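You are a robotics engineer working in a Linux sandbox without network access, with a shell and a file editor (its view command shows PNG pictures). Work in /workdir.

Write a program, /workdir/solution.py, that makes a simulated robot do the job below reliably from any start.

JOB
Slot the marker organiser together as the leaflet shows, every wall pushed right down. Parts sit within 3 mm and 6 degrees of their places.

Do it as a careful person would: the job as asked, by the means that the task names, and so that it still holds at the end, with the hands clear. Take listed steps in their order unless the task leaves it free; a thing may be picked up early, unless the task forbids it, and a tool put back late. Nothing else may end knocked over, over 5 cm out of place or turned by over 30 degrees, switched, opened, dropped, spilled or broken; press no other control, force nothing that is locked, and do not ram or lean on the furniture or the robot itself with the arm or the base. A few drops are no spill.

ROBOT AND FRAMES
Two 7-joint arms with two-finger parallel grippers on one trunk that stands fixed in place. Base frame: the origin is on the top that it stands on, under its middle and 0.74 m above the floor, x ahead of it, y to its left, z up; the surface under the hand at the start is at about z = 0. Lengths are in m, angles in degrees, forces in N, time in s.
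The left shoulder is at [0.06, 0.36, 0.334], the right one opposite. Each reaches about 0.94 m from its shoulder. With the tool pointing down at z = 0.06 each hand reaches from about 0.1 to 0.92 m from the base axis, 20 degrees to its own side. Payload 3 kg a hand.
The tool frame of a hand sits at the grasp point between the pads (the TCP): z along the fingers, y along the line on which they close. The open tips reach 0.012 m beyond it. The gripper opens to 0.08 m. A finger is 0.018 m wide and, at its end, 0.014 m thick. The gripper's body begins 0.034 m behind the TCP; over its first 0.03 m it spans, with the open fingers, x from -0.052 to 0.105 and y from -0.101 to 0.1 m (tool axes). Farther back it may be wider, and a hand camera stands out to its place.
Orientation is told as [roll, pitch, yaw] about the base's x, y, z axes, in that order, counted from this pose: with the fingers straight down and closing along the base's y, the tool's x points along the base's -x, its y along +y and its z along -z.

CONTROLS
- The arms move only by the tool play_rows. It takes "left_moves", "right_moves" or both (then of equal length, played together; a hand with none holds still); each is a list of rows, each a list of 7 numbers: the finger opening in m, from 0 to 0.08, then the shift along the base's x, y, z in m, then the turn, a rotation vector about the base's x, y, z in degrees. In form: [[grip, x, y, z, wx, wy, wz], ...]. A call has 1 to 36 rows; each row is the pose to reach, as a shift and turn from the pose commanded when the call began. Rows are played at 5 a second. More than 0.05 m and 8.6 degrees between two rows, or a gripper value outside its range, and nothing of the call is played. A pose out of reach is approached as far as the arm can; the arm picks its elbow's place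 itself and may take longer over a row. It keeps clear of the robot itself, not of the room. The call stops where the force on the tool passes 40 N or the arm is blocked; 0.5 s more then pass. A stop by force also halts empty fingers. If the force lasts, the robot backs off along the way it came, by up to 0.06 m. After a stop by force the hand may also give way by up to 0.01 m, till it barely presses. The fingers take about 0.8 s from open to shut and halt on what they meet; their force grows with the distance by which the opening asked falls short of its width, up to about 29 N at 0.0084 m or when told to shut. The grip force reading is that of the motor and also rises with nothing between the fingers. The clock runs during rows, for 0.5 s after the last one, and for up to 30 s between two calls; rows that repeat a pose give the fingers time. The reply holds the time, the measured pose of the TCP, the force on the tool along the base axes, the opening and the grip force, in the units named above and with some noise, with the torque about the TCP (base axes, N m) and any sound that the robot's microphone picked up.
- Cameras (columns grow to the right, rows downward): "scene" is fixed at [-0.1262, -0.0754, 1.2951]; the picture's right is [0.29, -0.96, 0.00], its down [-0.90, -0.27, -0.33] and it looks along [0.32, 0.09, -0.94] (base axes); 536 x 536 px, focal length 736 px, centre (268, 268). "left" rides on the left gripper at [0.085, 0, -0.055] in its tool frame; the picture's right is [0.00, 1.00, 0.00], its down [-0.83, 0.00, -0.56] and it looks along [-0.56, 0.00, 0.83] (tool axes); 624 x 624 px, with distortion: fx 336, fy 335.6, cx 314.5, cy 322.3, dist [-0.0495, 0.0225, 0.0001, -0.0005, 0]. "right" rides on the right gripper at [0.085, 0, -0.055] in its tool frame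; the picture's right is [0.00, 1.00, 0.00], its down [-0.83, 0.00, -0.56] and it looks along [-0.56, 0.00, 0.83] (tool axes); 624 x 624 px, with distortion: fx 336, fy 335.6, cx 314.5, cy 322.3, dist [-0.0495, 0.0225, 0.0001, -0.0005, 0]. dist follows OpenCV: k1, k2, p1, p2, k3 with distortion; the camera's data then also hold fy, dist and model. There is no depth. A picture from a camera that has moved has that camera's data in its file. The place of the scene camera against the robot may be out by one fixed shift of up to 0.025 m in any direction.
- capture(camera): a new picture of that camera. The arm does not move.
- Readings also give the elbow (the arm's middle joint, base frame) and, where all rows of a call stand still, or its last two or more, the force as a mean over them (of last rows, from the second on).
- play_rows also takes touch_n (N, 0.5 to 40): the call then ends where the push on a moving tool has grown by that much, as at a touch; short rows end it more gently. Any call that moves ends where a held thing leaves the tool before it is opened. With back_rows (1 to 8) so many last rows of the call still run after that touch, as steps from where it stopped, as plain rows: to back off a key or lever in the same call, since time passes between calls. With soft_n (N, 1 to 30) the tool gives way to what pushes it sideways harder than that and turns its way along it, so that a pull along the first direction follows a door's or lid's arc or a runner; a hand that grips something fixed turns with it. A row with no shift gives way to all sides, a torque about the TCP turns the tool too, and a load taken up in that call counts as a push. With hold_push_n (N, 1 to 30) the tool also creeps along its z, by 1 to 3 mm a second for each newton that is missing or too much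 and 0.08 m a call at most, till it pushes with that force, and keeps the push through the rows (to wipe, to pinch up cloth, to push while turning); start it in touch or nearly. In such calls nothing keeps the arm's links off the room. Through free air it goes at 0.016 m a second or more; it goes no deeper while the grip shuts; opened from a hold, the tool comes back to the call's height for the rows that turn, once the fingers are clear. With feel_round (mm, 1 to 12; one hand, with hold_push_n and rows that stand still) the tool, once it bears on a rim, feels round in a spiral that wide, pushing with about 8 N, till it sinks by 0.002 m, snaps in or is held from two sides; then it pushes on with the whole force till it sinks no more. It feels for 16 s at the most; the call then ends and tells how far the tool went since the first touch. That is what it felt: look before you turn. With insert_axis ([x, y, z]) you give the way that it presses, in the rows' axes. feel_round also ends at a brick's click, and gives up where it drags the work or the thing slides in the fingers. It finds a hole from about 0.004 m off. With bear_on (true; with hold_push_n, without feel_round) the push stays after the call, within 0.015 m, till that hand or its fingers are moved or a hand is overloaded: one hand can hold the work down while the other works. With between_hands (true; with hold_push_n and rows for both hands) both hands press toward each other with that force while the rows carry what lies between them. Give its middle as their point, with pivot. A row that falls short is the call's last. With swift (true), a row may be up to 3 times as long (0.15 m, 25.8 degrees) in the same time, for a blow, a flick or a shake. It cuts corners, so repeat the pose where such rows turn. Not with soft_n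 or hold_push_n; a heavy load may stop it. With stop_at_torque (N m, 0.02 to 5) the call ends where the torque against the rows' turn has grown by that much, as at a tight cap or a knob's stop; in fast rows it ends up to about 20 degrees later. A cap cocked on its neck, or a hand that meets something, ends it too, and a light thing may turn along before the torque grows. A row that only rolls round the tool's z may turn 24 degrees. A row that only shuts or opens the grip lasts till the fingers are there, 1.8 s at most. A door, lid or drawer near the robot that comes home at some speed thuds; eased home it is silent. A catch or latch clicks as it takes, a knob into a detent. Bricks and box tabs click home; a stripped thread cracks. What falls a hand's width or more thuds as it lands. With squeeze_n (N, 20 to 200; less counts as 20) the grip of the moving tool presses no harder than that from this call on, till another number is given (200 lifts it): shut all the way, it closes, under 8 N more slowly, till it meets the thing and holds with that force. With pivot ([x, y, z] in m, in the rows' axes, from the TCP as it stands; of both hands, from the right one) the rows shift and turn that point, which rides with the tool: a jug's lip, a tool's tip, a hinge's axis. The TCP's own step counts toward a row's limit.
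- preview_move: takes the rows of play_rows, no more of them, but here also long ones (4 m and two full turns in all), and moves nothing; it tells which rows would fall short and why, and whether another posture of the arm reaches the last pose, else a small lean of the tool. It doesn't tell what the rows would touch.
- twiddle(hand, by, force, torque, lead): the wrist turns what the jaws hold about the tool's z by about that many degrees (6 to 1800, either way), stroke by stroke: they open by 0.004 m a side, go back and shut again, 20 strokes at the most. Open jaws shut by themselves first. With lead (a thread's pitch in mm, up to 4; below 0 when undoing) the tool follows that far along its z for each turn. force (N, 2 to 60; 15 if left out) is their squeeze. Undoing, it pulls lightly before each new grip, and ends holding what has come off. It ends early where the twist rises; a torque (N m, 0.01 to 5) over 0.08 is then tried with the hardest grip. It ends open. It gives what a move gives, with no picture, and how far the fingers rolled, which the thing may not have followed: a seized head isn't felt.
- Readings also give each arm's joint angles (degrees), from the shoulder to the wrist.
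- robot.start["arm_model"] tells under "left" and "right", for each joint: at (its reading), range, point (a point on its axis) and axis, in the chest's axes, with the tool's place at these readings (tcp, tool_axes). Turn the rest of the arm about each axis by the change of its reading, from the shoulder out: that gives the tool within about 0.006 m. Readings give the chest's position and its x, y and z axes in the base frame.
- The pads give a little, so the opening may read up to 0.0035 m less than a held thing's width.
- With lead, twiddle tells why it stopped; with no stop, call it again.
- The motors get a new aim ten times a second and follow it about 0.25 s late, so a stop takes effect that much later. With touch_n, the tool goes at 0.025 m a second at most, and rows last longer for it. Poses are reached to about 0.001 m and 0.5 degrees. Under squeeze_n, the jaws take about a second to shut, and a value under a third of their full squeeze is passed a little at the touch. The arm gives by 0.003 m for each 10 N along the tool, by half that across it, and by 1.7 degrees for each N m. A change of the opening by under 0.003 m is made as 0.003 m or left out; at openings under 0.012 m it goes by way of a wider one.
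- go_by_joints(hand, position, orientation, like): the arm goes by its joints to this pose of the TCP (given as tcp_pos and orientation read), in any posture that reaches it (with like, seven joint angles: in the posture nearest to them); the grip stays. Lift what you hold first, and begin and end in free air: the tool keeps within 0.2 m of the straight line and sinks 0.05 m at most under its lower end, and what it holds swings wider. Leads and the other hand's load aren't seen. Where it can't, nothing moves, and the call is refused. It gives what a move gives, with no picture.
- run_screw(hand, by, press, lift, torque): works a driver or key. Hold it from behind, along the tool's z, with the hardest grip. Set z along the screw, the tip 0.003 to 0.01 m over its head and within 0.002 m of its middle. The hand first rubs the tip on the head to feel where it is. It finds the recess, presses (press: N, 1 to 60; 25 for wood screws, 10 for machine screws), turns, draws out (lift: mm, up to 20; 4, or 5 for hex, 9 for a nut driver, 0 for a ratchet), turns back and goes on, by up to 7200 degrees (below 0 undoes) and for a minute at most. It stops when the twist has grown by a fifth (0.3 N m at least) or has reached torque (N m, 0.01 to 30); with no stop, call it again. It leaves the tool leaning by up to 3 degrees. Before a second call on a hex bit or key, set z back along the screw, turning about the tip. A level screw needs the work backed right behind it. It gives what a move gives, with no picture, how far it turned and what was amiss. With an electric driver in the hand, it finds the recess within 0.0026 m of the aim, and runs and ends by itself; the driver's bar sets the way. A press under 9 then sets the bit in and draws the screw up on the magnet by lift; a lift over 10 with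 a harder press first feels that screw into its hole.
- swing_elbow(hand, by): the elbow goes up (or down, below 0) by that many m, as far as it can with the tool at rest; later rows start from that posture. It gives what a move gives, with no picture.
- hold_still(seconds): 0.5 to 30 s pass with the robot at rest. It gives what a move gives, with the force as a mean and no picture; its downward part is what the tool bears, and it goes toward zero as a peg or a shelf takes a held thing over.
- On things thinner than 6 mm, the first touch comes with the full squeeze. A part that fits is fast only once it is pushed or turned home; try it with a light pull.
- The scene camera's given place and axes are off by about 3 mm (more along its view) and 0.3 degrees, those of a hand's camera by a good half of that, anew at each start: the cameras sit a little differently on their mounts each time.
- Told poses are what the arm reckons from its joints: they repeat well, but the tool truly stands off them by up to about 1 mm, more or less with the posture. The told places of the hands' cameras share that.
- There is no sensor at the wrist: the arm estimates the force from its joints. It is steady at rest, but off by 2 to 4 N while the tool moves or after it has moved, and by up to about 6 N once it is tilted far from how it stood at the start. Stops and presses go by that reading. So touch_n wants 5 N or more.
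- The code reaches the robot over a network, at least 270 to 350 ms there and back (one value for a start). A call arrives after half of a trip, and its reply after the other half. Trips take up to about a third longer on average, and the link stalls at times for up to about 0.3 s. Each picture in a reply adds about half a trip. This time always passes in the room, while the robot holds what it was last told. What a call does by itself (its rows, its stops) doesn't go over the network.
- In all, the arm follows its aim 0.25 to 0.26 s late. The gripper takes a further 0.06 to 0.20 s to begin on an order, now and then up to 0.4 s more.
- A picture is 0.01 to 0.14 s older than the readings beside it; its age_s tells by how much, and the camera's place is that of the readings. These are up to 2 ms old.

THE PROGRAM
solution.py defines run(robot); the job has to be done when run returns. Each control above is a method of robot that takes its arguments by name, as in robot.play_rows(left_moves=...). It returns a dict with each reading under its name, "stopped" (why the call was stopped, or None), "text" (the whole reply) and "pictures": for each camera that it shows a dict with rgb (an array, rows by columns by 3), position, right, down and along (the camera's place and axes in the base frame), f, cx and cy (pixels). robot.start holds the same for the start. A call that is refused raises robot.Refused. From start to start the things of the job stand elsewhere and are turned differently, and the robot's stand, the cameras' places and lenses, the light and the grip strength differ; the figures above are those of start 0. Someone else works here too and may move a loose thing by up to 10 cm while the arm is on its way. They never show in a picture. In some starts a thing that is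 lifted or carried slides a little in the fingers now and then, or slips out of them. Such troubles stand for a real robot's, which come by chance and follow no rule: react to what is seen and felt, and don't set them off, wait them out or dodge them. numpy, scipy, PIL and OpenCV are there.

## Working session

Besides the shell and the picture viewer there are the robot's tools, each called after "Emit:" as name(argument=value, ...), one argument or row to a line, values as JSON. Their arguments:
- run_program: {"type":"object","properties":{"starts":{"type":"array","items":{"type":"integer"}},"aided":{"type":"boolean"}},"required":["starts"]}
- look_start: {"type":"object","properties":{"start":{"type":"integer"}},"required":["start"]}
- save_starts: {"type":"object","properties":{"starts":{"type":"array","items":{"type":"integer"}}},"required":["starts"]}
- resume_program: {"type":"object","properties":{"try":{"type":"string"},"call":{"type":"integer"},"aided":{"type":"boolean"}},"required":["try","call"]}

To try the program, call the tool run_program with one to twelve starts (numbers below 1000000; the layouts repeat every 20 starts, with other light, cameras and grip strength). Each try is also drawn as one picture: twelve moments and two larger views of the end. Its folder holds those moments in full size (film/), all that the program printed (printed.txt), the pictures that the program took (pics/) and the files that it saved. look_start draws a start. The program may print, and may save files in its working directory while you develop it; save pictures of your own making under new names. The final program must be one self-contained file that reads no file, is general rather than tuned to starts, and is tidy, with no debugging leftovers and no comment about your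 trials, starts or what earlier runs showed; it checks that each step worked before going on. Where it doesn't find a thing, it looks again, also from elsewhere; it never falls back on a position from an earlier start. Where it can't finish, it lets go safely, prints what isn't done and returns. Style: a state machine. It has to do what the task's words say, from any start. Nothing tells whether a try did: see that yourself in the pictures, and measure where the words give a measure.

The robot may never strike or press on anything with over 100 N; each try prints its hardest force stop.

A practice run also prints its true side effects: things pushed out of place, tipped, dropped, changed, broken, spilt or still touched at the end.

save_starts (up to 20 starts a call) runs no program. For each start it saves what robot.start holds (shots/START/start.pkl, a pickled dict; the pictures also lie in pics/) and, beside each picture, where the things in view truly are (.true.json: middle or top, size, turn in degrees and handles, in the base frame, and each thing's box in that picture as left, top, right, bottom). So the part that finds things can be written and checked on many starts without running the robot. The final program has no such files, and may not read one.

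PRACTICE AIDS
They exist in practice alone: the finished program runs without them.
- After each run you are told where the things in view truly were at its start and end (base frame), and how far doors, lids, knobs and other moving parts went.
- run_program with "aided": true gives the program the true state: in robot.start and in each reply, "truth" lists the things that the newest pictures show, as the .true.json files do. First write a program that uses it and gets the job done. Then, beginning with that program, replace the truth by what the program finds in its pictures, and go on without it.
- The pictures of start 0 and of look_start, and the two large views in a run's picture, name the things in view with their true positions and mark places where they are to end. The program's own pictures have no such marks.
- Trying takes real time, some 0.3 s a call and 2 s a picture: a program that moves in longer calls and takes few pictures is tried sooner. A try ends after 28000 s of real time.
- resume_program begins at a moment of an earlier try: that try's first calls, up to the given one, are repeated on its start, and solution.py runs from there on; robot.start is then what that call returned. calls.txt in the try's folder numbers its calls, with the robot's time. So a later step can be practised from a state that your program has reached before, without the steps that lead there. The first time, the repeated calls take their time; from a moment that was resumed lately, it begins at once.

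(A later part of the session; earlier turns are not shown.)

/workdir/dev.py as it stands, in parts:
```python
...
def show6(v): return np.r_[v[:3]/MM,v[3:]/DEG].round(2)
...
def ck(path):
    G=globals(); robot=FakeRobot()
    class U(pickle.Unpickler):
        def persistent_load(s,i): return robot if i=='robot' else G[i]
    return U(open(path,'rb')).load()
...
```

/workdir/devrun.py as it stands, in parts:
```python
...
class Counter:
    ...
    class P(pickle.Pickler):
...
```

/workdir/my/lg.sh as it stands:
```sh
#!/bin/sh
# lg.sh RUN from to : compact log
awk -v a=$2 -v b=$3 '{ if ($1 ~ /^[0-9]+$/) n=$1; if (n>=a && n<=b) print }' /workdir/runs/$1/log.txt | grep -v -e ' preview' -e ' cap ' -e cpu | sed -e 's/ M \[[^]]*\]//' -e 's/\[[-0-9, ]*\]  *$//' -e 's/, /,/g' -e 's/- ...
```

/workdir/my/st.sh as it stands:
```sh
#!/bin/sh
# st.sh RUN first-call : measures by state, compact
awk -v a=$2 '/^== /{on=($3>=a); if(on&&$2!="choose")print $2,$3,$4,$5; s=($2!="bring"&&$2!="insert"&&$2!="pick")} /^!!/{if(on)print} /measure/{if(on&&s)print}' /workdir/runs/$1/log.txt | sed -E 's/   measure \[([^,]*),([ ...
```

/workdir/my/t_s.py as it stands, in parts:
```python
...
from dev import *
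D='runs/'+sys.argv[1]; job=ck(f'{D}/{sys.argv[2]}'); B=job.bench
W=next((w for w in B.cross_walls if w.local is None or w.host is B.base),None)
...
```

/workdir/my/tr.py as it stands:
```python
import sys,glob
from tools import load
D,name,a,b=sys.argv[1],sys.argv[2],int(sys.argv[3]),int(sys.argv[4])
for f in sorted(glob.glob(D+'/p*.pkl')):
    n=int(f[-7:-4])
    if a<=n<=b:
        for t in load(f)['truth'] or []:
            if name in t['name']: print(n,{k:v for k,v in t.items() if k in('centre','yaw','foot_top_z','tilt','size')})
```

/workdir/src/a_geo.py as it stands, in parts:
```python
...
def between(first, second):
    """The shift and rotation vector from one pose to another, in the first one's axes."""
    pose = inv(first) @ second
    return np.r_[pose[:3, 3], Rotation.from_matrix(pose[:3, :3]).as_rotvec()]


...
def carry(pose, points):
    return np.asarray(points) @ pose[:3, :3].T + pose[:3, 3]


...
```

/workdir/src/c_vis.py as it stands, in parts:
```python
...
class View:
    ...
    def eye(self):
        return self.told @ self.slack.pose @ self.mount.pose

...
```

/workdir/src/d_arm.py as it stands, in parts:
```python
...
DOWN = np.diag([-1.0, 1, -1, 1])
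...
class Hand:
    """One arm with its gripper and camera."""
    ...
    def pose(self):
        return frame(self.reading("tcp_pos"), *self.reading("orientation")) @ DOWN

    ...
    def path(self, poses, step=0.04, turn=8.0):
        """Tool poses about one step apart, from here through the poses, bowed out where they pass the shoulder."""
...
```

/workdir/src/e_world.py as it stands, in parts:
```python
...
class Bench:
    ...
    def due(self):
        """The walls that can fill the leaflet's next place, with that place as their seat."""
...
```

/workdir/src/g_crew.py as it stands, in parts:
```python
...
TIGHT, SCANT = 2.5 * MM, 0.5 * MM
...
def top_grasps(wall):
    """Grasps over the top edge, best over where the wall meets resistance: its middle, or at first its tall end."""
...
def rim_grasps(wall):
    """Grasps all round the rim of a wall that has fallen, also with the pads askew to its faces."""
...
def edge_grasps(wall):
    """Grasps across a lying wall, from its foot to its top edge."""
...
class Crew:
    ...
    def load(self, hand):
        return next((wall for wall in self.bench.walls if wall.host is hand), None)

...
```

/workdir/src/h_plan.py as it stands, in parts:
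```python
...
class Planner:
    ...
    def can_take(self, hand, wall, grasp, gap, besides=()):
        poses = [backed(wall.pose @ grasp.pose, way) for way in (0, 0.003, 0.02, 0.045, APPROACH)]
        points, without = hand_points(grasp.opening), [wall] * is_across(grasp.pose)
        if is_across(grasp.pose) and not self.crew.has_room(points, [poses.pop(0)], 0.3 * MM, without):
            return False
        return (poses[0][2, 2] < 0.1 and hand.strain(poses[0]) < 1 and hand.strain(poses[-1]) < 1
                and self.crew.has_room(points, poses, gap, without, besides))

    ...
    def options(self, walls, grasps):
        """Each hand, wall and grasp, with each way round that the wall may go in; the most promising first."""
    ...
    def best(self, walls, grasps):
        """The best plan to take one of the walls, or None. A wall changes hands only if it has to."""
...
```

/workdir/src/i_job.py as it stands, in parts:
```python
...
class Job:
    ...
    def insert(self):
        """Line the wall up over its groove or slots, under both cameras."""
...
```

View /workdir/runs/038_start41/film.png

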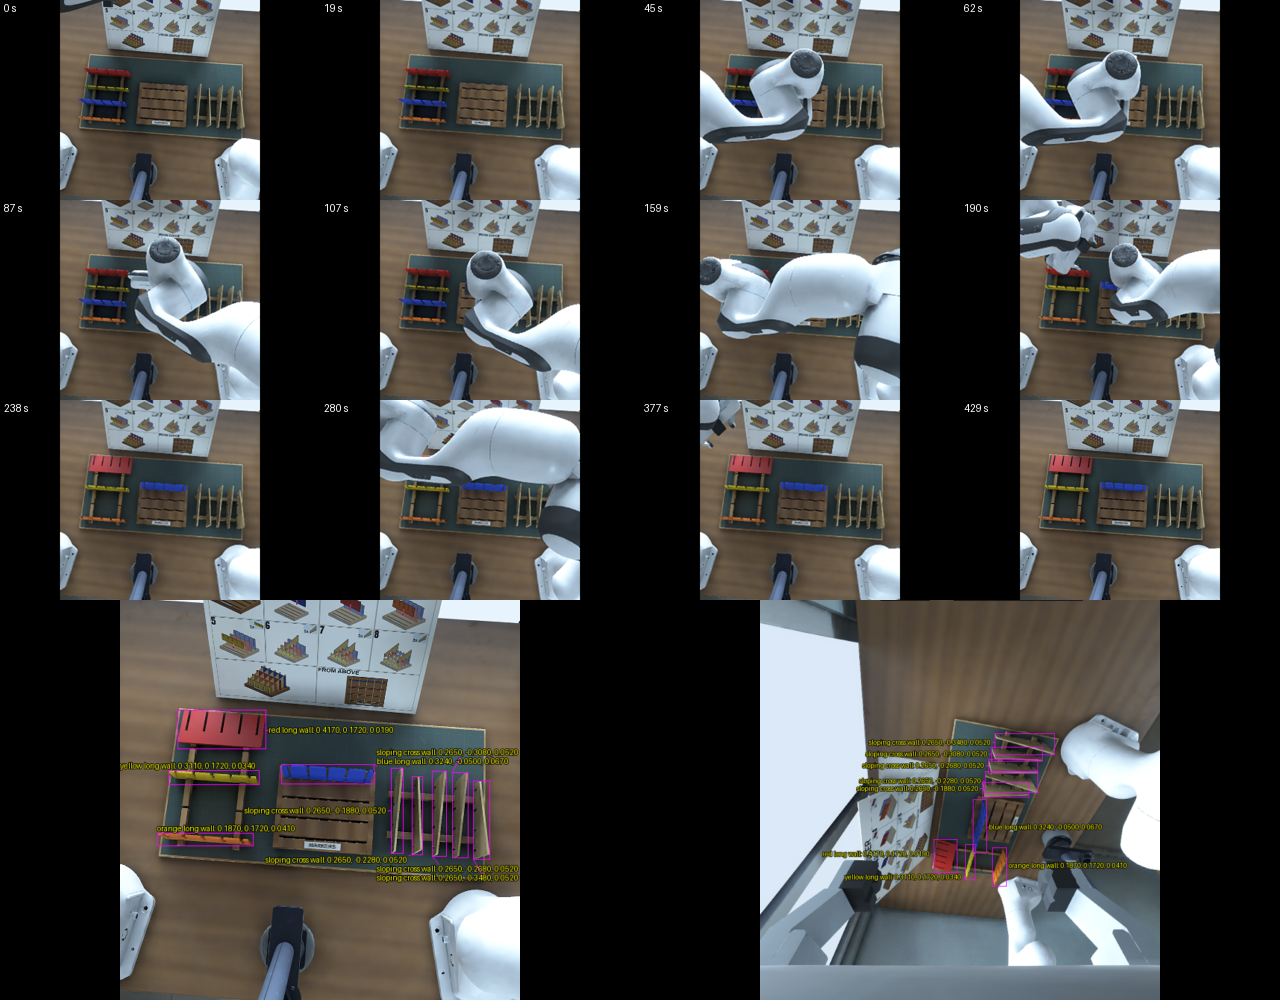

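```bash
cd /workdir && cat > my/t_p.py <<'E'
import sys; sys.path.insert(0,'/workdir')
from dev import *
D='runs/'+sys.argv[1]; job=ck(f'{D}/{sys.argv[2]}'); B=job.bench; P=job.planner
Hand.reaches=lambda s,*a:True
for w in B.walls: print(w.name,getattr(w.host,'name',w.host),show6(between(np.eye(4),w.pose)),carry(w.pose,(w.shape.low+w.shape.high)/2).round(3)*1000,'up',w.pose[2,:3].round(2))
for r in B.rails: print('rail',carry(r.pose,[r.shape.low,r.shape.high]).round(3).tolist())
print('board',carry(B.board.pose,[B.board.shape.low,B.board.shape.high]).round(3).tolist())
walls=[w for w in B.due() if w.local is not None and w.pose[2,2]<0.98]
for w in walls:
  for nm,G in (('top',top_grasps),('rim',rim_grasps),('edge',edge_grasps)):
    o=P.options([w],G); ok=[x for x in o if P.can_take(*x[:3],SCANT)]
    print(nm,len(o),len(ok),[(x[0].side,show6(between(np.eye(4),x[2].pose@x[3].pose@DOWN)).tolist(),round(x[3].cost,1)) for x in ok[:2]])
t=time.time(); p=P.best(walls,lambda wall: top_grasps(wall) + rim_grasps(wall) + edge_grasps(wall)); print(p and (p.hand.side,p.grasp.opening,p.grasp.cost,show6(between(np.eye(4),p.wall.pose@p.grasp.pose@DOWN))),time.time()-t)
E
python3 my/t_p.py 038_start41 ck_141_choose.ck; python3 my/tr.py runs/038_start41 red 116 120; python3 my/t_s.py 038_start41 ck_111_look_again.ck 111 141 | head -8
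```

```text
blue base [325.43 -50.17  21.05  -0.02  -0.09  90.24] [325. -50.  67.] up [ 0. -0.  1.]
red None [380.77 172.8   27.14  77.84  77.77  63.47] [419. 173.  19.] up [ 0.    0.98 -0.2 ]
orange None [187.67 172.72   9.12   0.06  -0.18  89.93] [188. 173.  41.] up [ 0. -0.  1.]
yellow None [311.88 172.7    9.76   0.12  -0.07  89.98] [312. 173.  34.] up [0. 0. 1.]
cross wall None [ 266.08 -188.09    8.62    0.37    0.1    -0.6 ] [ 266. -188.   52.] up [-0.    0.01  1.  ]
cross wall None [ 266.19 -268.37    8.11    0.02   -0.12   -0.03] [ 266. -268.   52.] up [0. 0. 1.]
cross wall None [ 266.07 -308.36    8.27   -0.01   -0.01   -0.14] [ 266. -308.   52.] up [ 0. -0.  1.]
cross wall None [ 265.77 -348.4     8.51   -0.02   -0.36 -179.89] [ 266. -348.   52.] up [0. 0. 1.]
cross wall None [ 265.8  -228.26    8.21   -0.29   -0.06 -179.98] [ 266. -228.   52.] up [0. 0. 1.]
rail [[0.389, 0.117, 0.01], [0.173, 0.129, 0.023]]
rail [[0.389, 0.217, 0.01], [0.173, 0.229, 0.023]]
rail [[0.22, -0.363, 0.009], [0.232, -0.173, 0.022]]
rail [[0.3, -0.363, 0.009], [0.312, -0.173, 0.022]]
board [[0.151, -0.37, -0.02], [0.46, 0.269, 0.009]]
top 0 0 []
rim 1068 0 []
edge 60 0 []
None 7.074002027511597
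116 {'centre': [0.417, 0.172, 0.019], 'size': [0.17, 0.004, 0.077], 'yaw': -90.0, 'tilt': 102, 'foot_top_z': [0.009, 0.029]}
119 {'centre': [0.417, 0.172, 0.019], 'size': [0.17, 0.004, 0.077], 'yaw': -90.0, 'tilt': 102, 'foot_top_z': [0.009, 0.029]}
[116, 119, 122, 128, 131, 134, 138]
True 14
blue base [325.44 -50.15  20.96  -0.    -0.11  90.24] [325. -50.  67.] [  0.7  805.88]
red None [380.79 172.82  27.29  77.96  77.88  63.38] [419. 173.  19.] [   0.61 1910.91]
orange None [187.66 172.74   9.1    0.07  -0.18  89.93] [188. 173.  41.] [  0.79 918.98]
yellow None [311.86 172.72   9.72   0.14  -0.06  89.98] [312. 173.  34.] [  0.76 899.13]
cross wall None [ 266.   -188.26    8.74   -0.68    0.48   -0.72] [ 266. -188.   52.] [  0.5  133.84]
cross wall None [ 266.19 -268.37    8.11    0.02   -0.12   -0.03] [ 266. -268.   52.] [ 0.36 17.98]
```

View /workdir/my/c.png

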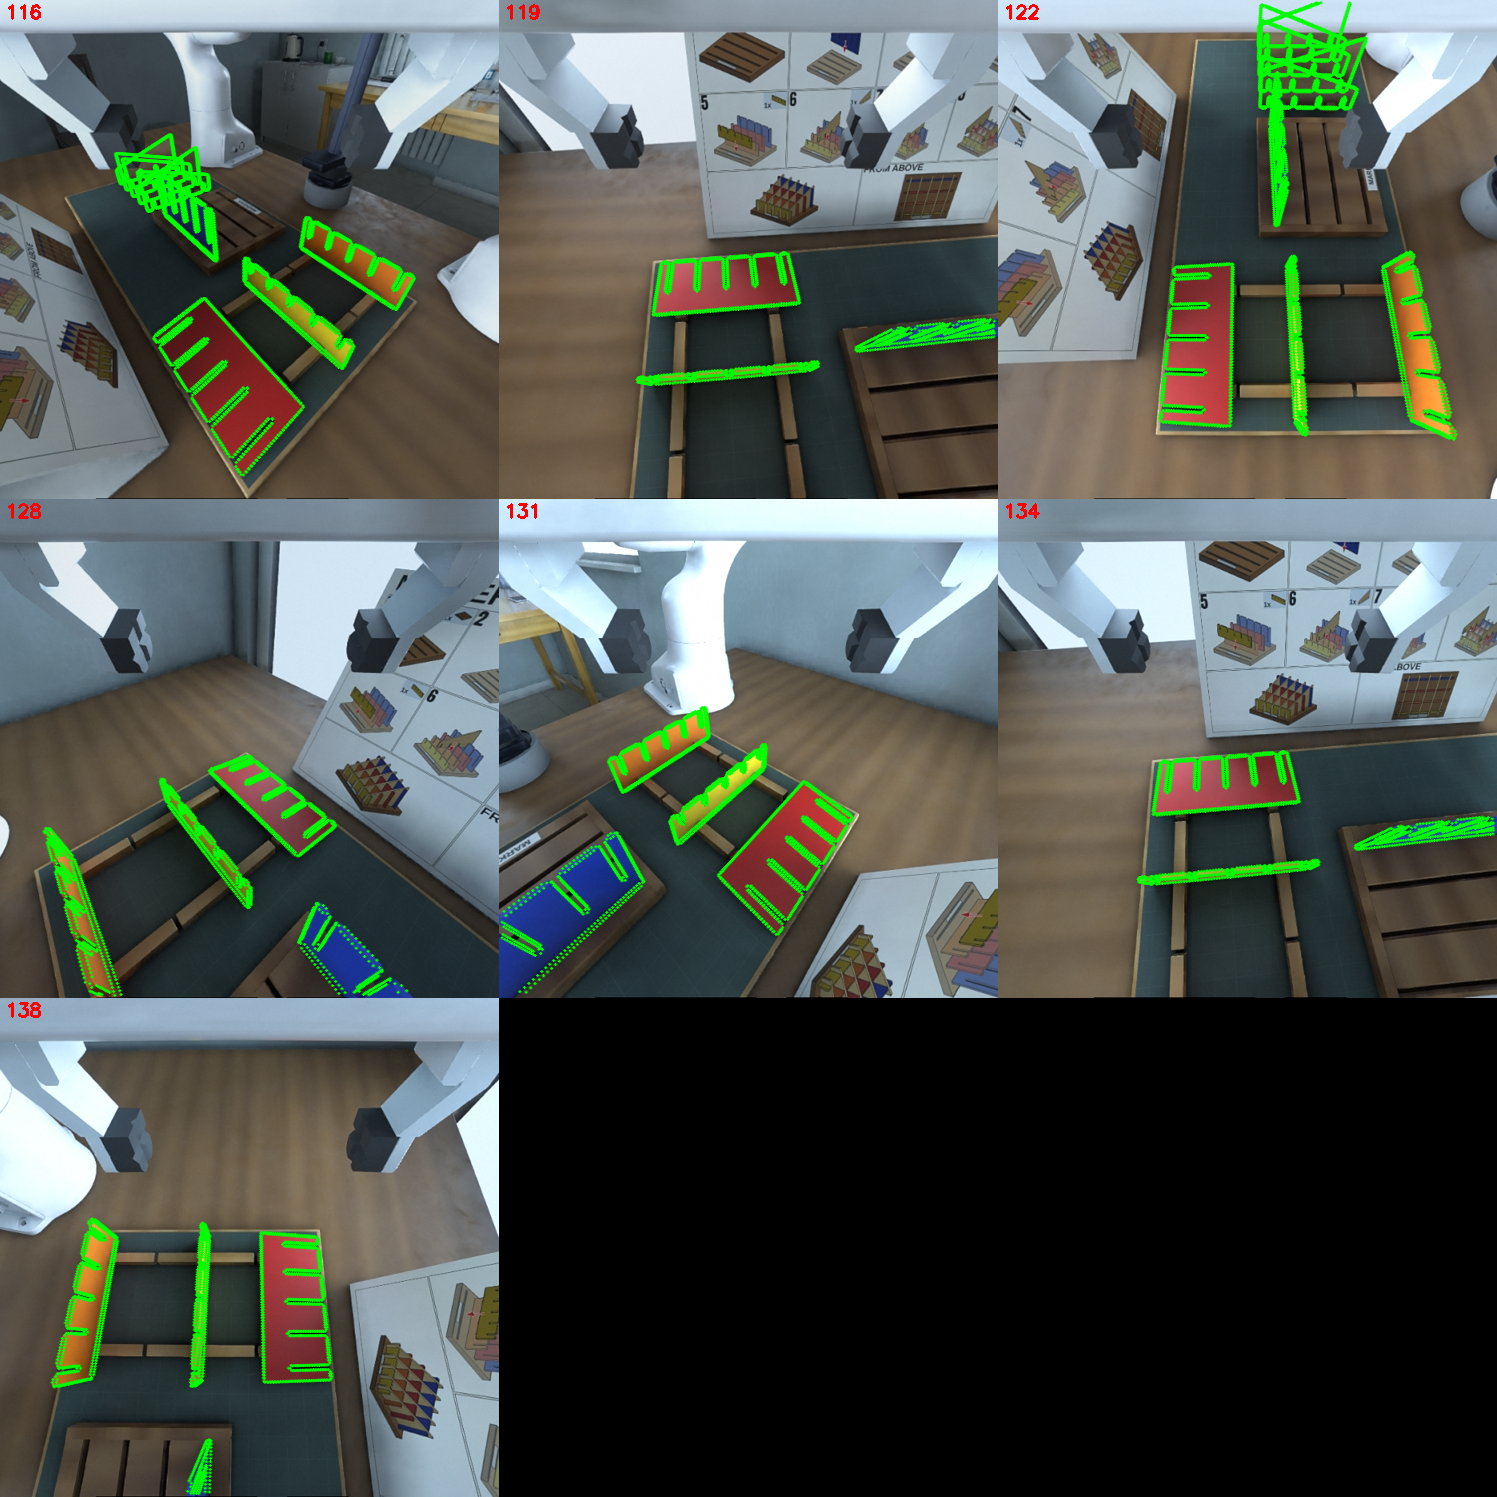

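```bash
cd /workdir && python3 - <<'E'
import json,glob
seen={}
for f in sorted(glob.glob('shots/*/pics/*scene.true.json')+glob.glob('shots/*/*scene.true.json')):
    T=json.load(open(f)); T=T if isinstance(T,list) else T.get('things',T)
    d={t['name']:t for t in T}
    L=d.get('organiser leaflet'); B=d.get('organiser work board')
    if L and B: print(f.split('/')[1],round(L['centre'][0]-B['centre'][0],3),round(L['centre'][1]-B['centre'][1],3),L['yaw'],L['size'],L.get('tilt'),B['size'],B['yaw'],[ (n[:3],round(t['centre'][0]-B['centre'][0],3)) for n,t in d.items() if 'long' in n])
E
sh my/st.sh 038_start23 420 300 | head -60
```

```text
1 0.279 0.034 -91.0 [0.42, 0.193, 0.265] 0 [0.64, 0.31, 0.023] -90.0 [('yel', 0.006), ('ora', -0.118), ('red', 0.068), ('blu', -0.056)]
10 0.272 -0.017 -90.0 [0.42, 0.193, 0.265] 0 [0.64, 0.31, 0.023] -90.0 [('yel', 0.006), ('ora', -0.118), ('red', 0.068), ('blu', -0.056)]
12 0.275 -0.086 -91.0 [0.42, 0.193, 0.265] 0 [0.64, 0.31, 0.023] -90.0 [('yel', 0.006), ('ora', -0.118), ('red', 0.068), ('blu', -0.056)]
13 0.28 0.016 -89.0 [0.42, 0.193, 0.265] 0 [0.64, 0.31, 0.023] -90.0 [('yel', 0.006), ('ora', -0.118), ('red', 0.068), ('blu', -0.056)]
14 0.283 -0.016 -90.0 [0.42, 0.193, 0.265] 0 [0.64, 0.31, 0.023] -90.0 [('yel', 0.006), ('ora', -0.118), ('red', 0.068), ('blu', -0.056)]
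16 0.276 0.009 -92.0 [0.42, 0.193, 0.265] 0 [0.64, 0.31, 0.023] -90.0 [('yel', 0.006), ('ora', -0.118), ('red', 0.068), ('blu', -0.056)]
17 0.28 -0.001 -92.0 [0.42, 0.193, 0.265] 0 [0.64, 0.31, 0.023] -90.0 [('yel', 0.006), ('ora', -0.118), ('red', 0.068), ('blu', -0.056)]
18 0.28 0.0 -90.0 [0.42, 0.193, 0.265] 0 [0.64, 0.31, 0.023] -90.0 [('yel', 0.006), ('ora', -0.118), ('red', 0.068), ('blu', -0.056)]
19 0.28 0.0 -90.0 [0.42, 0.193, 0.265] 0 [0.64, 0.31, 0.023] -90.0 [('yel', 0.006), ('ora', -0.118), ('red', 0.068), ('blu', -0.056)]
2 0.281 -0.092 -93.0 [0.42, 0.193, 0.265] 0 [0.64, 0.31, 0.023] -90.0 [('yel', 0.006), ('ora', -0.118), ('red', 0.068), ('blu', -0.056)]
3 0.274 0.119 -91.0 [0.42, 0.193, 0.265] 0 [0.64, 0.31, 0.023] -90.0 [('yel', 0.006), ('ora', -0.118), ('red', 0.068), ('blu', -0.056)]
4 0.274 -0.05 -91.0 [0.42, 0.193, 0.265] 0 [0.64, 0.31, 0.023] -90.0 [('yel', 0.006), ('ora', -0.118), ('red', 0.068), ('blu', -0.056)]
5 0.279 -0.015 -93.0 [0.42, 0.193, 0.265] 0 [0.64, 0.31, 0.023] -90.0 [('yel', 0.006), ('ora', -0.118), ('red', 0.068), ('blu', -0.056)]
6 0.283 0.007 -91.0 [0.42, 0.193, 0.265] 0 [0.64, 0.31, 0.023] -90.0 [('yel', 0.006), ('ora', -0.118), ('red', 0.068), ('blu', -0.056)]
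7 0.282 0.021 -88.0 [0.42, 0.193, 0.265] 0 [0.64, 0.31, 0.023] -90.0 [('yel', 0.006), ('ora', -0.118), ('red', 0.068), ('blu', -0.056)]
9 0.272 -0.009 -90.0 [0.42, 0.193, 0.265] 0 [0.64, 0.31, 0.023] -90.0 [('yel', 0.006), ('ora', -0.118), ('red', 0.068), ('blu', -0.056)]
pick 421 right cross bring 427  
!! DROP6
recover 429  
look_again 429  
pick 544 right cross bring 550  
!! DROP5
recover 552  
look_again 552  
pick 670 right cross bring 676 insert 679 enter 688 steady 695 thread 699 lap 710 let_go 726 : 314.8 -52.7 b-0.7 r0.6 o0.8 y0.8 c-0.4 
pick 739 left cross bring 746  
!! DROP4
recover 748  
look_again 748  
pick 861 left cross bring 869  
!! DROP1
recover 871  
look_again 871  
```

View /workdir/runs/038_start23/film.png

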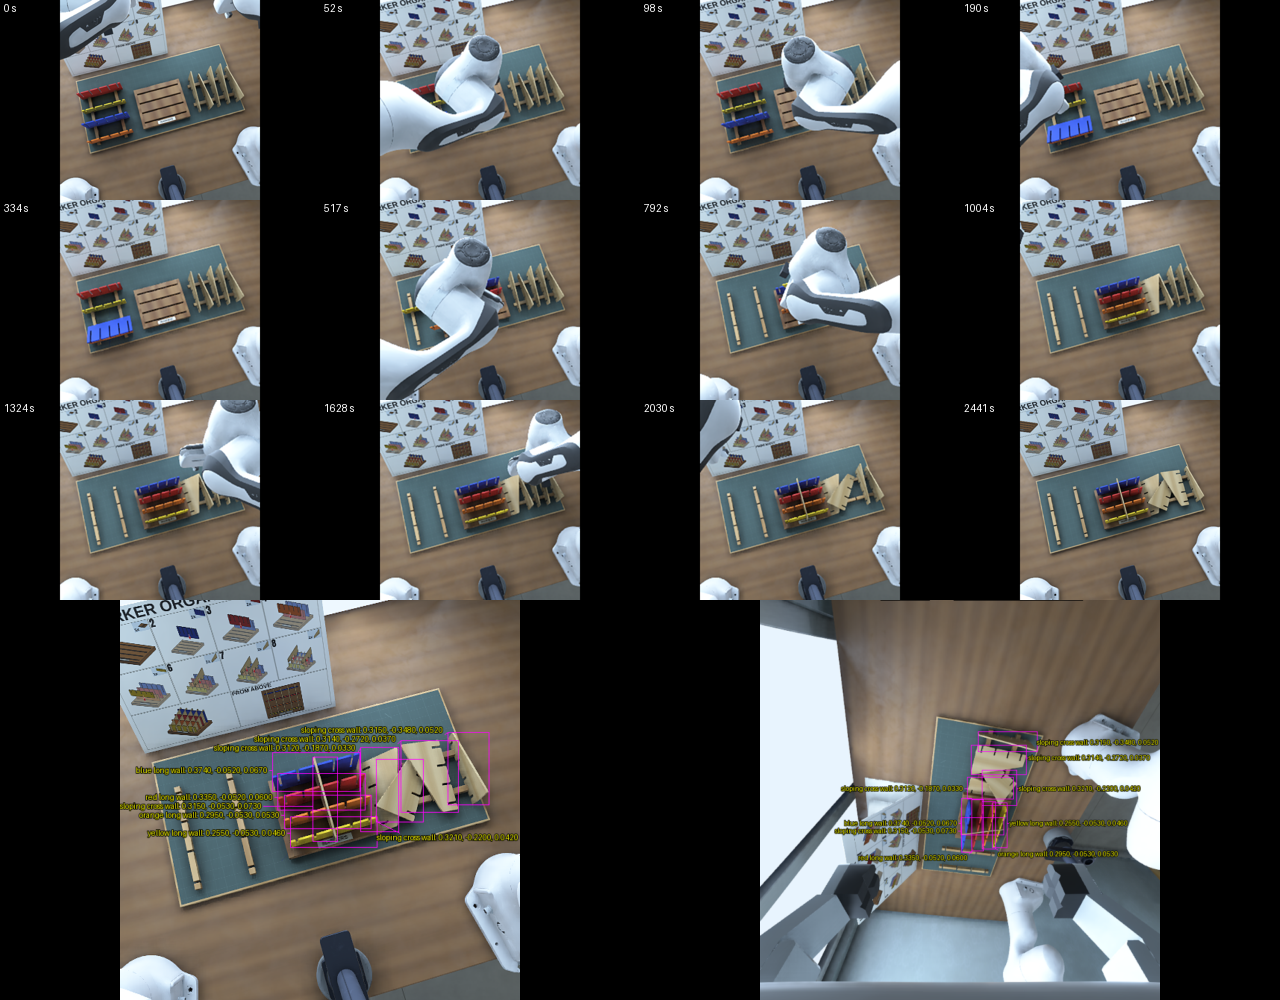

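```bash
cd /workdir && sh my/st.sh 038_start47 270 330 | head -70
```

```text
straighten 271 let_go 271 : 315.4 100.9 b-0.4 r0.1 o-0.5 
pick 281 right yellow bring 287  
!! DROP3
recover 289  
look_again 289  
press 321 : 315.4 100.4 b-0.5 r0.3 o-0.4 : 315.4 100.5 b-0.5 r0.2 o-0.9 
pick 345 right yellow bring 353  
hand_over 353 bring 372 insert 376 seat 384 : 314.0 101.4 b0.0 r0.5 o-0.6  held [-1.5,-0.1,-0.3,0.0,-0.1,0.3] 0.25
!! the yellow is not in the hand as expected
recover 394  
look_again 396  
press 435 : 315.2 101.4 b-0.4 r0.0 o-0.9 y-0.3 : 315.5 101.5 b-0.4 r0.0 o-0.8 y-0.4 
pick 457 right cross bring 464 insert 467 enter 475 steady 481 thread 485 lap 496 let_go 510 : 313.9 101.4 b0.3 r-0.4 o-0.2 y1.2 c16.4 
press 523 : 314.0 101.5 b0.2 r-0.5 o-0.3 y0.8 c16.7 : 314.1 101.3 b-0.4 r-0.4 o-0.3 y1.0 c14.5 
press 544 : 314.0 101.4 b-0.4 r-0.4 o-0.2 y1.1 c14.5 : 314.2 101.7 b-0.3 r-0.3 o-0.3 y1.3 c13.9 
press 565 : 314.2 101.4 b-0.3 r-0.3 o-0.2 y1.4 c14.0 : 314.3 101.7 b-0.3 r-0.3 o-0.3 y1.3 c13.7 
press 587 : 314.2 101.6 b-0.3 r-0.3 o-0.3 y1.4 c13.8 : 314.2 101.9 b-0.3 r-0.3 o-0.3 y1.5 c13.7 
pick 609 right cross bring 615  
!! DROP2
recover 617  
look_again 617  
pick 650 right cross bring 656  
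!! stopped in row 5 (right hand): the held thing left the tool; the commanded pose is now the measured one
recover 657  
look_again 657  
pick 689 right cross bring 696 insert 700 enter 708 thread 715 lap 727 let_go 738 : 313.9 102.1 b-5.2 r-1.0 o-1.2 y-1.3 c17.6 c19.6 
pick 747 left blue seat 758 straighten 758 : 312.3 101.9 r-0.7 o-1.1 y1.9 c24.6 c25.3  held [0.2,0.1,-0.1,-0.1,-0.2,0.0] 0.64 let_go 765 : 312.8 102.2 b-0.8 r-1.3 o-1.8 y2.0 c24.6 c25.7 
press 776 : 314.2 101.6 b-1.0 r-1.5 o-1.8 y2.0 c23.9 c25.5 : 314.3 102.0 b-5.0 r-1.0 o-1.1 y-0.7 c18.5 c20.6 
pick 800 left blue seat 812 straighten 812 : 313.5 101.9 r-0.5 o-0.7 y1.9 c24.0 c24.7  held [0.1,0.6,-0.2,-0.1,-0.1,0.1] 0.63 let_go 820 : 313.8 102.5 b-1.4 r-1.3 o-1.5 y1.9 c24.1 c25.1 
press 830 : 315.1 102.1 b-1.5 r-1.4 o-1.5 y1.9 c23.3 c24.9 : 315.1 102.4 b-4.9 r-0.9 o-0.9 y-0.5 c18.7 c20.4 
pick 855 left blue seat 867 straighten 867 : 313.5 102.2 r-0.4 o-0.6 y2.1 c24.3 c25.1  held [0.1,0.4,-0.1,-0.0,-0.1,0.1] 0.63 let_go 874 : 313.9 102.7 b-0.8 r-1.1 o-1.3 y2.4 c24.3 c25.3 
press 885 : 315.7 102.0 b-1.2 r-1.4 o-1.5 y2.2 c23.6 c25.2 : 315.3 102.2 b-4.9 r-0.8 o-0.9 y-0.9 c18.9 c20.7 
```

```bash
cd /workdir && sh my/st.sh 038_start24 390 330 | head -30
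```

```text
pick 392 right cross bring 398  
!! DROP3
recover 400  
look_again 400  
pick 430 right cross bring 436 insert 440 enter 449 steady 457 thread 458 lap 473 let_go 493 : 316.2 52.0 b-2.2 r0.1 o-0.3 y-0.4 c12.3 
press 503 : 316.7 52.1 b-2.5 r0.0 o-0.4 y-0.7 c12.4 : 316.8 52.1 b-3.4 r-2.4 o-2.6 y-2.5 c-0.8 
pick 531 left blue seat 542 straighten 542 : 316.2 51.5 r0.6 o0.3 y0.1 c2.0  held [0.3,0.1,-0.1,0.0,-0.1,-0.1] 0.73 let_go 548 : 315.9 52.0 b-0.2 r0.4 o0.1 y0.1 c2.2 
press 558 : 316.8 52.2 b-0.3 r0.4 o0.2 y-0.0 c1.8 : 316.9 52.0 b-1.5 r0.0 o-0.1 y-0.3 c-0.8 
pick 580 left blue seat 591 straighten 591 : 316.6 51.7 r0.7 o0.6 y0.6 c0.3  held [0.3,0.1,0.1,0.0,-0.2,-0.1] 0.72 let_go 597 : 316.2 51.8 b-0.7 r0.5 o0.4 y0.4 c0.2 
pick 607 left cross bring 614 insert 617 enter 625 thread 631 lap 641 let_go 656 : 315.6 51.5 b-1.0 r-0.5 o-0.4 y0.2 c0.0 c0.0 
pick 665 left cross bring 672 insert 676 enter 686 thread 692 lap 702 let_go 716 : 315.4 51.3 b-1.0 r-0.6 o-0.2 y-0.5 c-0.1 c-0.2 c-0.2 
pick 727 left cross bring 733 insert 737 enter 745 thread 753 lap 767 let_go 783 : 314.5 50.9 b-0.9 r-0.3 o-0.2 y-0.4 c0.3 c-0.1 c-0.1 c-0.1 
pick 795 left cross bring 801  
!! DROP2
recover 803  
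look_again 803  
pick 833 left cross bring 841 insert 843 enter 853 thread 859 lap 869 let_go 884 : 314.5 51.7 b-0.9 r-0.4 o0.3 y-0.4 c-1.1 c-0.1 c-0.5 c-0.5 c-0.2 
inspect 893 : 314.7 51.9 b-0.7 r-0.4 o0.1 y-0.7 c-0.6 c0.1 c-0.4 c-0.4 c-0.6 
```

```bash
cd /workdir && sh my/lg.sh 038_start47 475 545 200; python3 my/tr.py runs/038_start47 "" 509 522 | grep -v "leaflet\|board" | head -24
```

```text
   measure [314.4,101.2,9.1,0,0,-0.6] b[0.1,-0.1,0,-0.4,0.1,0] r[0.1,0,0.1,0.1,0,0] o[0,0.0,0.1,-0.6,0,0] y[-0.1,0.1,0.2,0,-0.1,0] sup 0.65 held [-0.7,0,89.3,-0.3,0.2,0.2] 0.62
== enter 475
476 r 1 [0.3526,0.1008,0.1815] [0.3,-0.5,-0.8] F [0.7,1.7,1.0] w 0.004 
477 r 2 [0.3529,0.1008,0.1771] [0.1,-0.4,-0.8] F [-0.4,1.4,2.5] w 0.004 
478 r 2 [0.3531,0.1006,0.1732] [0,-0.5,-0.3] F [-0.6,1.9,4.2] w 0.004 
479 r 2 [0.3531,0.1013,0.169] [0,-0.3,-0.7] F [-0.4,2.7,5.3] w 0.004 
480 r 2 [0.3532,0.101,0.1652] [0.1,-0.5,-0.7] F [-0.3,2.7,7.2] w 0.004 
481 r 2 [0.3533,0.1009,0.1613] [0.1,-0.5,-0.7] F [-0.3,2.1,7.1] w 0.004 
== steady 481
482 r 1 [0.3533,0.101,0.1613] [0,-0.3,-0.7] F [-0.4,1.7,3.5] w 0.004 
483 l 33 [0.3773,0.2832,0.1365] [-3.0,85.1,86.4] F [-1.0,1.2,-1.1] w 0.0295 
484 l 6 [0.376,0.1832,0.0983] [3.5,84.6,92.7] F [-2.7,1.9,-1.4] w 0.0295 
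485 l 1 [0.376,0.183,0.0982] [3.5,84.6,92.8] F [-2.7,1.8,-1.5] w 0.005 
== thread 485
486 r 2 [0.3527,0.1008,0.1586] [0.1,-0.5,-0.1] F [-0.7,2.9,5.9] w 0.004 
487 r 2 [0.3527,0.101,0.155] [-0.3,-0.7,-0.4] F [-1.1,2.6,6.5] w 0.004 
488 r 2 [0.353,0.1011,0.1506] [-0.1,-0.4,-0.4] F [-1.7,3.0,6.4] w 0.004 
489 r 2 [0.3532,0.1008,0.1467] [0.1,-0.3,-0.6] F [-1.1,2.8,6.3] w 0.004 
490 r 2 [0.3531,0.1009,0.1432] [0.1,-0.3,-0.6] F [-1.2,1.5,6.1] w 0.004 
491 r 2 [0.3532,0.1007,0.1385] [0.1,-0.2,-0.5] F [-1.2,3.1,6.0] w 0.004 
492 r 2 [0.353,0.1007,0.1372] [0.1,-0.2,-0.5] F [-0.9,3.2,6.2] w 0.004 
493 r 1 [0.353,0.1007,0.137] [0,-0.2,-0.6] F [0.2,1.7,2.1] w 0.014 
494 r 3 [0.3146,0.0999,0.1509] [0,0.1,-0.7] F [0.5,0.4,1.8] w 0.014 
495 r 2 [0.3139,0.1014,0.1227] [0,0.1,-0.6] F [-0.8,1.6,3.1] w 0.014 
496 r 1 [0.3138,0.1015,0.1229] [0,0.1,-0.6] F [-0.8,1.8,3.2] w 0.004 
== lap 496
497 r 2 [0.3141,0.1017,0.1202] [-0.1,-0.1,-0.6] F [-0.7,-0.6,7.8] w 0.004 
498 r 2 [0.3139,0.1017,0.1166] [0.1,0,-0.6] F [-0.5,1.9,6.8] w 0.004 
499 r 2 [0.3141,0.1014,0.1121] [0.1,0.1,-0.6] F [-1.8,3.2,7.0] w 0.004 
500 r 2 [0.3139,0.1012,0.1078] [0.1,0.2,-0.6] F [-2.7,3.5,7.9] w 0.004 
501 r 2 [0.3139,0.1015,0.1037] [-0.1,-0.3,-0.7] F [-0.7,3.7,6.4] w 0.004 
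502 r 10 [0.314,0.1009,0.1002] [0,0.1,-0.6] F [1.5,0.8,6.3] w 0.004 
503 r 10 [0.3153,0.101,0.0979] [0.1,0.1,-0.5] F [2.5,-0.4,13.1] w 0.004 
504 r 10 [0.3161,0.1011,0.0971] [0.1,0,-0.6] F [5.1,-0.6,15.8] w 0.004 
505 r 10 [0.3166,0.101,0.0964] [-0.1,-0.3,-0.7] F [8.3,-2.8,17.1] w 0.004 
506 r 10 [0.3168,0.1012,0.0961] [0.1,-0.2,-0.7] F [8.1,-4.6,19.1] w 0.004 
507 r 10 [0.3169,0.1012,0.0959] [0.2,-0.2,-0.8] F [7.6,-2.8,20.4] w 0.004 
508 r 2 [0.3168,0.1011,0.0959] [0.1,-0.3,-0.8] F [11.9,-1.0,19.4] w 0.004 
509 r 10 [0.3167,0.1012,0.0958] [0.1,-0.5,-0.7] F [12.3,-0.8,18.4] w 0.004 
510 r 1 [0.3151,0.1011,0.0966] [0,-1.1,-0.8] F [11.9,2.6,8.0] w 0.004 
== let_go 510
511 r 1 [0.3148,0.101,0.0967] [0,-1.0,-0.8] F [-0.9,0.4,-0.8] w 0.014 
512 r 4 [0.309,0.0998,0.1622] [-0.2,0,-0.4] F [-0.5,1.2,-0.5] w 0.014 
513 r 1 [0.3138,0.102,0.1672] [0,-1.0,-0.8] F [-1.6,1.3,0.1] w 0.014 
514 l 1 [0.3759,0.1832,0.0981] [3.6,84.6,92.8] F [-2.5,1.5,-0.7] w 0.0301 
515 l 6 [0.3766,0.2835,0.137] [-2.3,84.9,87.4] F [-1.8,-0.1,-3.5] w 0.0301 
516 l 33 [0.3457,0.2712,0.2388] [-0.2,-39.6,-100.0] F [-1.5,1.0,-2.4] w 0.0797 
   measure [313.9,101.4,9.3,0,0.0,-1.1] b[0,-0.1,-0.1,0.3,0.1,0] r[0,0,0.1,-0.4,0,0] o[0,0,0.1,-0.2,0,0] y[0.1,0.1,0.3,1.2,0.1,0] c[0.2,0,16.4,-0.1,3.7,0] sup 0.69
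== choose 518
519 r 10 [0.3851,-0.1748,0.394] [-0.4,-0.8,52.6] F [-0.9,2.7,-0.1] w 0.014 
520 r 9 [0.4499,-0.4203,0.5794] [-0.3,0,100.0] F [-0.2,2.2,-0.3] w 0.014 
521 r swing_elbow [0.4499,-0.4203,0.5794] [-0.3,0,99.9] F [-0.2,2.2,-0.3] w 0.014 
522 l 12 [0.4498,0.4199,0.5805] [0.1,-0.2,-99.9] F [0,-1.7,-4.1] w 0.0797 
== press 523
524 r 10 [0.3756,-0.1435,0.3651] [-9.8,1.1,94.3] F [-0.7,1.2,1.6] w 0.0698 
525 r 9 [0.3101,0.1012,0.1746] [-18.6,-0.2,89.3] F [-2.0,1.6,1.9] w 0.0698 
527 l 12 [0.3435,0.2705,0.2386] [0.2,-39.7,-100.2] F [1.6,2.7,-0.1] w 0.0797 
   measure [314.0,101.5,9.2,0,0,-1.1] b[0,-0.1,-0.2,0.2,0,-0.1] r[0,0,-0.1,-0.5,0,0] o[0,0,-0.1,-0.3,0,0] y[-0.1,0.1,-0.1,0.8,-0.1,0] c[0,0,16.7,-0.1,3.7,0] sup 0.64
530 r 3 [0.3102,0.1026,0.1281] [-18.7,0.3,88.8] F [-0.8,1.4,3.1] w 0.0698 
531 r 10 [0.3098,0.1009,0.1228] [-19.2,0.1,88.8] F [-0.5,0.4,2.0] w 0.0698 
532 r 10 [0.3099,0.1022,0.1207] [-18.4,-0.1,89.0] F [-1.1,-1.2,7.5] w 0.0695 
533 r 10 [0.3104,0.1023,0.1202] [-18.2,0,89.2] F [-2.5,-2.1,17.7] w 0.0691 
534 r 10 [0.3105,0.1022,0.12] [-18.2,-0.1,88.9] F [-2.9,-4.0,23.5] w 0.0688 
535 r 10 [0.3105,0.102,0.1199] [-18.2,-0.3,88.9] F [-1.8,-1.3,25.5] w 0.0686 
536 r 1 [0.3104,0.1014,0.1208] [-19.1,-0.3,88.5] F [-1.8,4.0,7.7] w 0.0693 
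537 r 3 [0.3102,0.0998,0.1687] [-19.6,0,88.6] F [-1.7,0.9,1.7] w 0.0698 
   measure [314.1,101.3,9.1,0,0,-1.1] b[0,-0.1,-0.2,-0.4,0,-0.1] r[0,0.0,-0.1,-0.4,0,0] o[0,0,-0.1,-0.3,0,0] y[-0.1,0,-0.3,1.0,-0.1,0] c[-0.3,0,14.5,0,4.4,0] sup 0.64
== choose 539
540 r 10 [0.3833,-0.1757,0.3856] [-9.4,0.9,94.9] F [-1.9,1.7,1.8] w 0.0698 
541 r 9 [0.4503,-0.4201,0.5795] [0.1,0,100.1] F [-1.0,1.5,3.0] w 0.0698 
542 r swing_elbow [0.4503,-0.4197,0.5796] [0.1,0,100.1] F [-1.0,1.6,3.0] w 0.0698 
543 l 12 [0.4501,0.4198,0.5802] [0.2,-0.2,-99.8] F [0.1,-1.1,-4.6] w 0.0797 
== press 544
545 r 10 [0.3752,-0.1433,0.3651] [-10.1,0.9,94.1] F [-1.1,0.4,2.7] w 0.0698 
517 {'centre': [0.254, 0.102, 0.046], 'size': [0.17, 0.004, 0.049], 'yaw': -91.0, 'tilt': 178, 'foot_top_z': [0.021, 0.07]}
517 {'centre': [0.294, 0.102, 0.053], 'size': [0.17, 0.004, 0.063], 'yaw': -91.0, 'tilt': 0, 'foot_top_z': [0.021, 0.084]}
517 {'centre': [0.334, 0.101, 0.06], 'size': [0.17, 0.004, 0.077], 'yaw': -91.0, 'tilt': 0, 'foot_top_z': [0.021, 0.098]}
517 {'centre': [0.374, 0.1, 0.067], 'size': [0.17, 0.004, 0.091], 'yaw': -91.0, 'tilt': 0, 'foot_top_z': [0.021, 0.112]}
517 {'centre': [0.315, -0.038, 0.052], 'size': [0.15, 0.004, 0.087], 'yaw': 0.0, 'tilt': 0, 'foot_top_z': [0.009, 0.096]}
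517 {'centre': [0.315, -0.078, 0.052], 'size': [0.15, 0.004, 0.087], 'yaw': 180.0, 'tilt': 0, 'foot_top_z': [0.009, 0.096]}
517 {'centre': [0.317, 0.101, 0.09], 'size': [0.15, 0.004, 0.087], 'yaw': -1.0, 'tilt': 4, 'foot_top_z': [0.042, 0.139]}
517 {'centre': [0.315, -0.158, 0.052], 'size': [0.15, 0.004, 0.087], 'yaw': 0.0, 'tilt': 0, 'foot_top_z': [0.009, 0.096]}
517 {'centre': [0.315, -0.198, 0.052], 'size': [0.15, 0.004, 0.087], 'yaw': 180.0, 'tilt': 0, 'foot_top_z': [0.009, 0.096]}
517 {'centre': [0.314, 0.101, 0.019], 'size': [0.192, 0.164, 0.02], 'yaw': -91.0, 'tilt': 0, 'foot_top_z': [0.009, 0.029]}
517 {'centre': [0.355, 0.1, 0.012], 'size': [0.64, 0.31, 0.023], 'yaw': -90.0, 'tilt': 0, 'foot_top_z': [0.0, 0.023]}
517 {'centre': [0.637, 0.121, 0.133], 'size': [0.42, 0.193, 0.265], 'yaw': -88.0, 'tilt': 0, 'foot_top_z': [0.0, 0.265]}
518 {'centre': [0.254, 0.102, 0.046], 'size': [0.17, 0.004, 0.049], 'yaw': -91.0, 'tilt': 178, 'foot_top_z': [0.021, 0.07]}
518 {'centre': [0.294, 0.102, 0.053], 'size': [0.17, 0.004, 0.063], 'yaw': -91.0, 'tilt': 0, 'foot_top_z': [0.021, 0.084]}
518 {'centre': [0.334, 0.101, 0.06], 'size': [0.17, 0.004, 0.077], 'yaw': -91.0, 'tilt': 0, 'foot_top_z': [0.021, 0.098]}
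518 {'centre': [0.374, 0.1, 0.067], 'size': [0.17, 0.004, 0.091], 'yaw': -91.0, 'tilt': 0, 'foot_top_z': [0.021, 0.112]}
518 {'centre': [0.315, -0.038, 0.052], 'size': [0.15, 0.004, 0.087], 'yaw': 0.0, 'tilt': 0, 'foot_top_z': [0.009, 0.096]}
518 {'centre': [0.315, -0.078, 0.052], 'size': [0.15, 0.004, 0.087], 'yaw': 180.0, 'tilt': 0, 'foot_top_z': [0.009, 0.096]}
518 {'centre': [0.317, 0.101, 0.09], 'size': [0.15, 0.004, 0.087], 'yaw': -1.0, 'tilt': 4, 'foot_top_z': [0.042, 0.139]}
518 {'centre': [0.315, -0.158, 0.052], 'size': [0.15, 0.004, 0.087], 'yaw': 0.0, 'tilt': 0, 'foot_top_z': [0.009, 0.096]}
518 {'centre': [0.315, -0.198, 0.052], 'size': [0.15, 0.004, 0.087], 'yaw': 180.0, 'tilt': 0, 'foot_top_z': [0.009, 0.096]}
518 {'centre': [0.314, 0.101, 0.019], 'size': [0.192, 0.164, 0.02], 'yaw': -91.0, 'tilt': 0, 'foot_top_z': [0.009, 0.029]}
518 {'centre': [0.355, 0.1, 0.012], 'size': [0.64, 0.31, 0.023], 'yaw': -90.0, 'tilt': 0, 'foot_top_z': [0.0, 0.023]}
518 {'centre': [0.637, 0.121, 0.133], 'size': [0.42, 0.193, 0.265], 'yaw': -88.0, 'tilt': 0, 'foot_top_z': [0.0, 0.265]}
```

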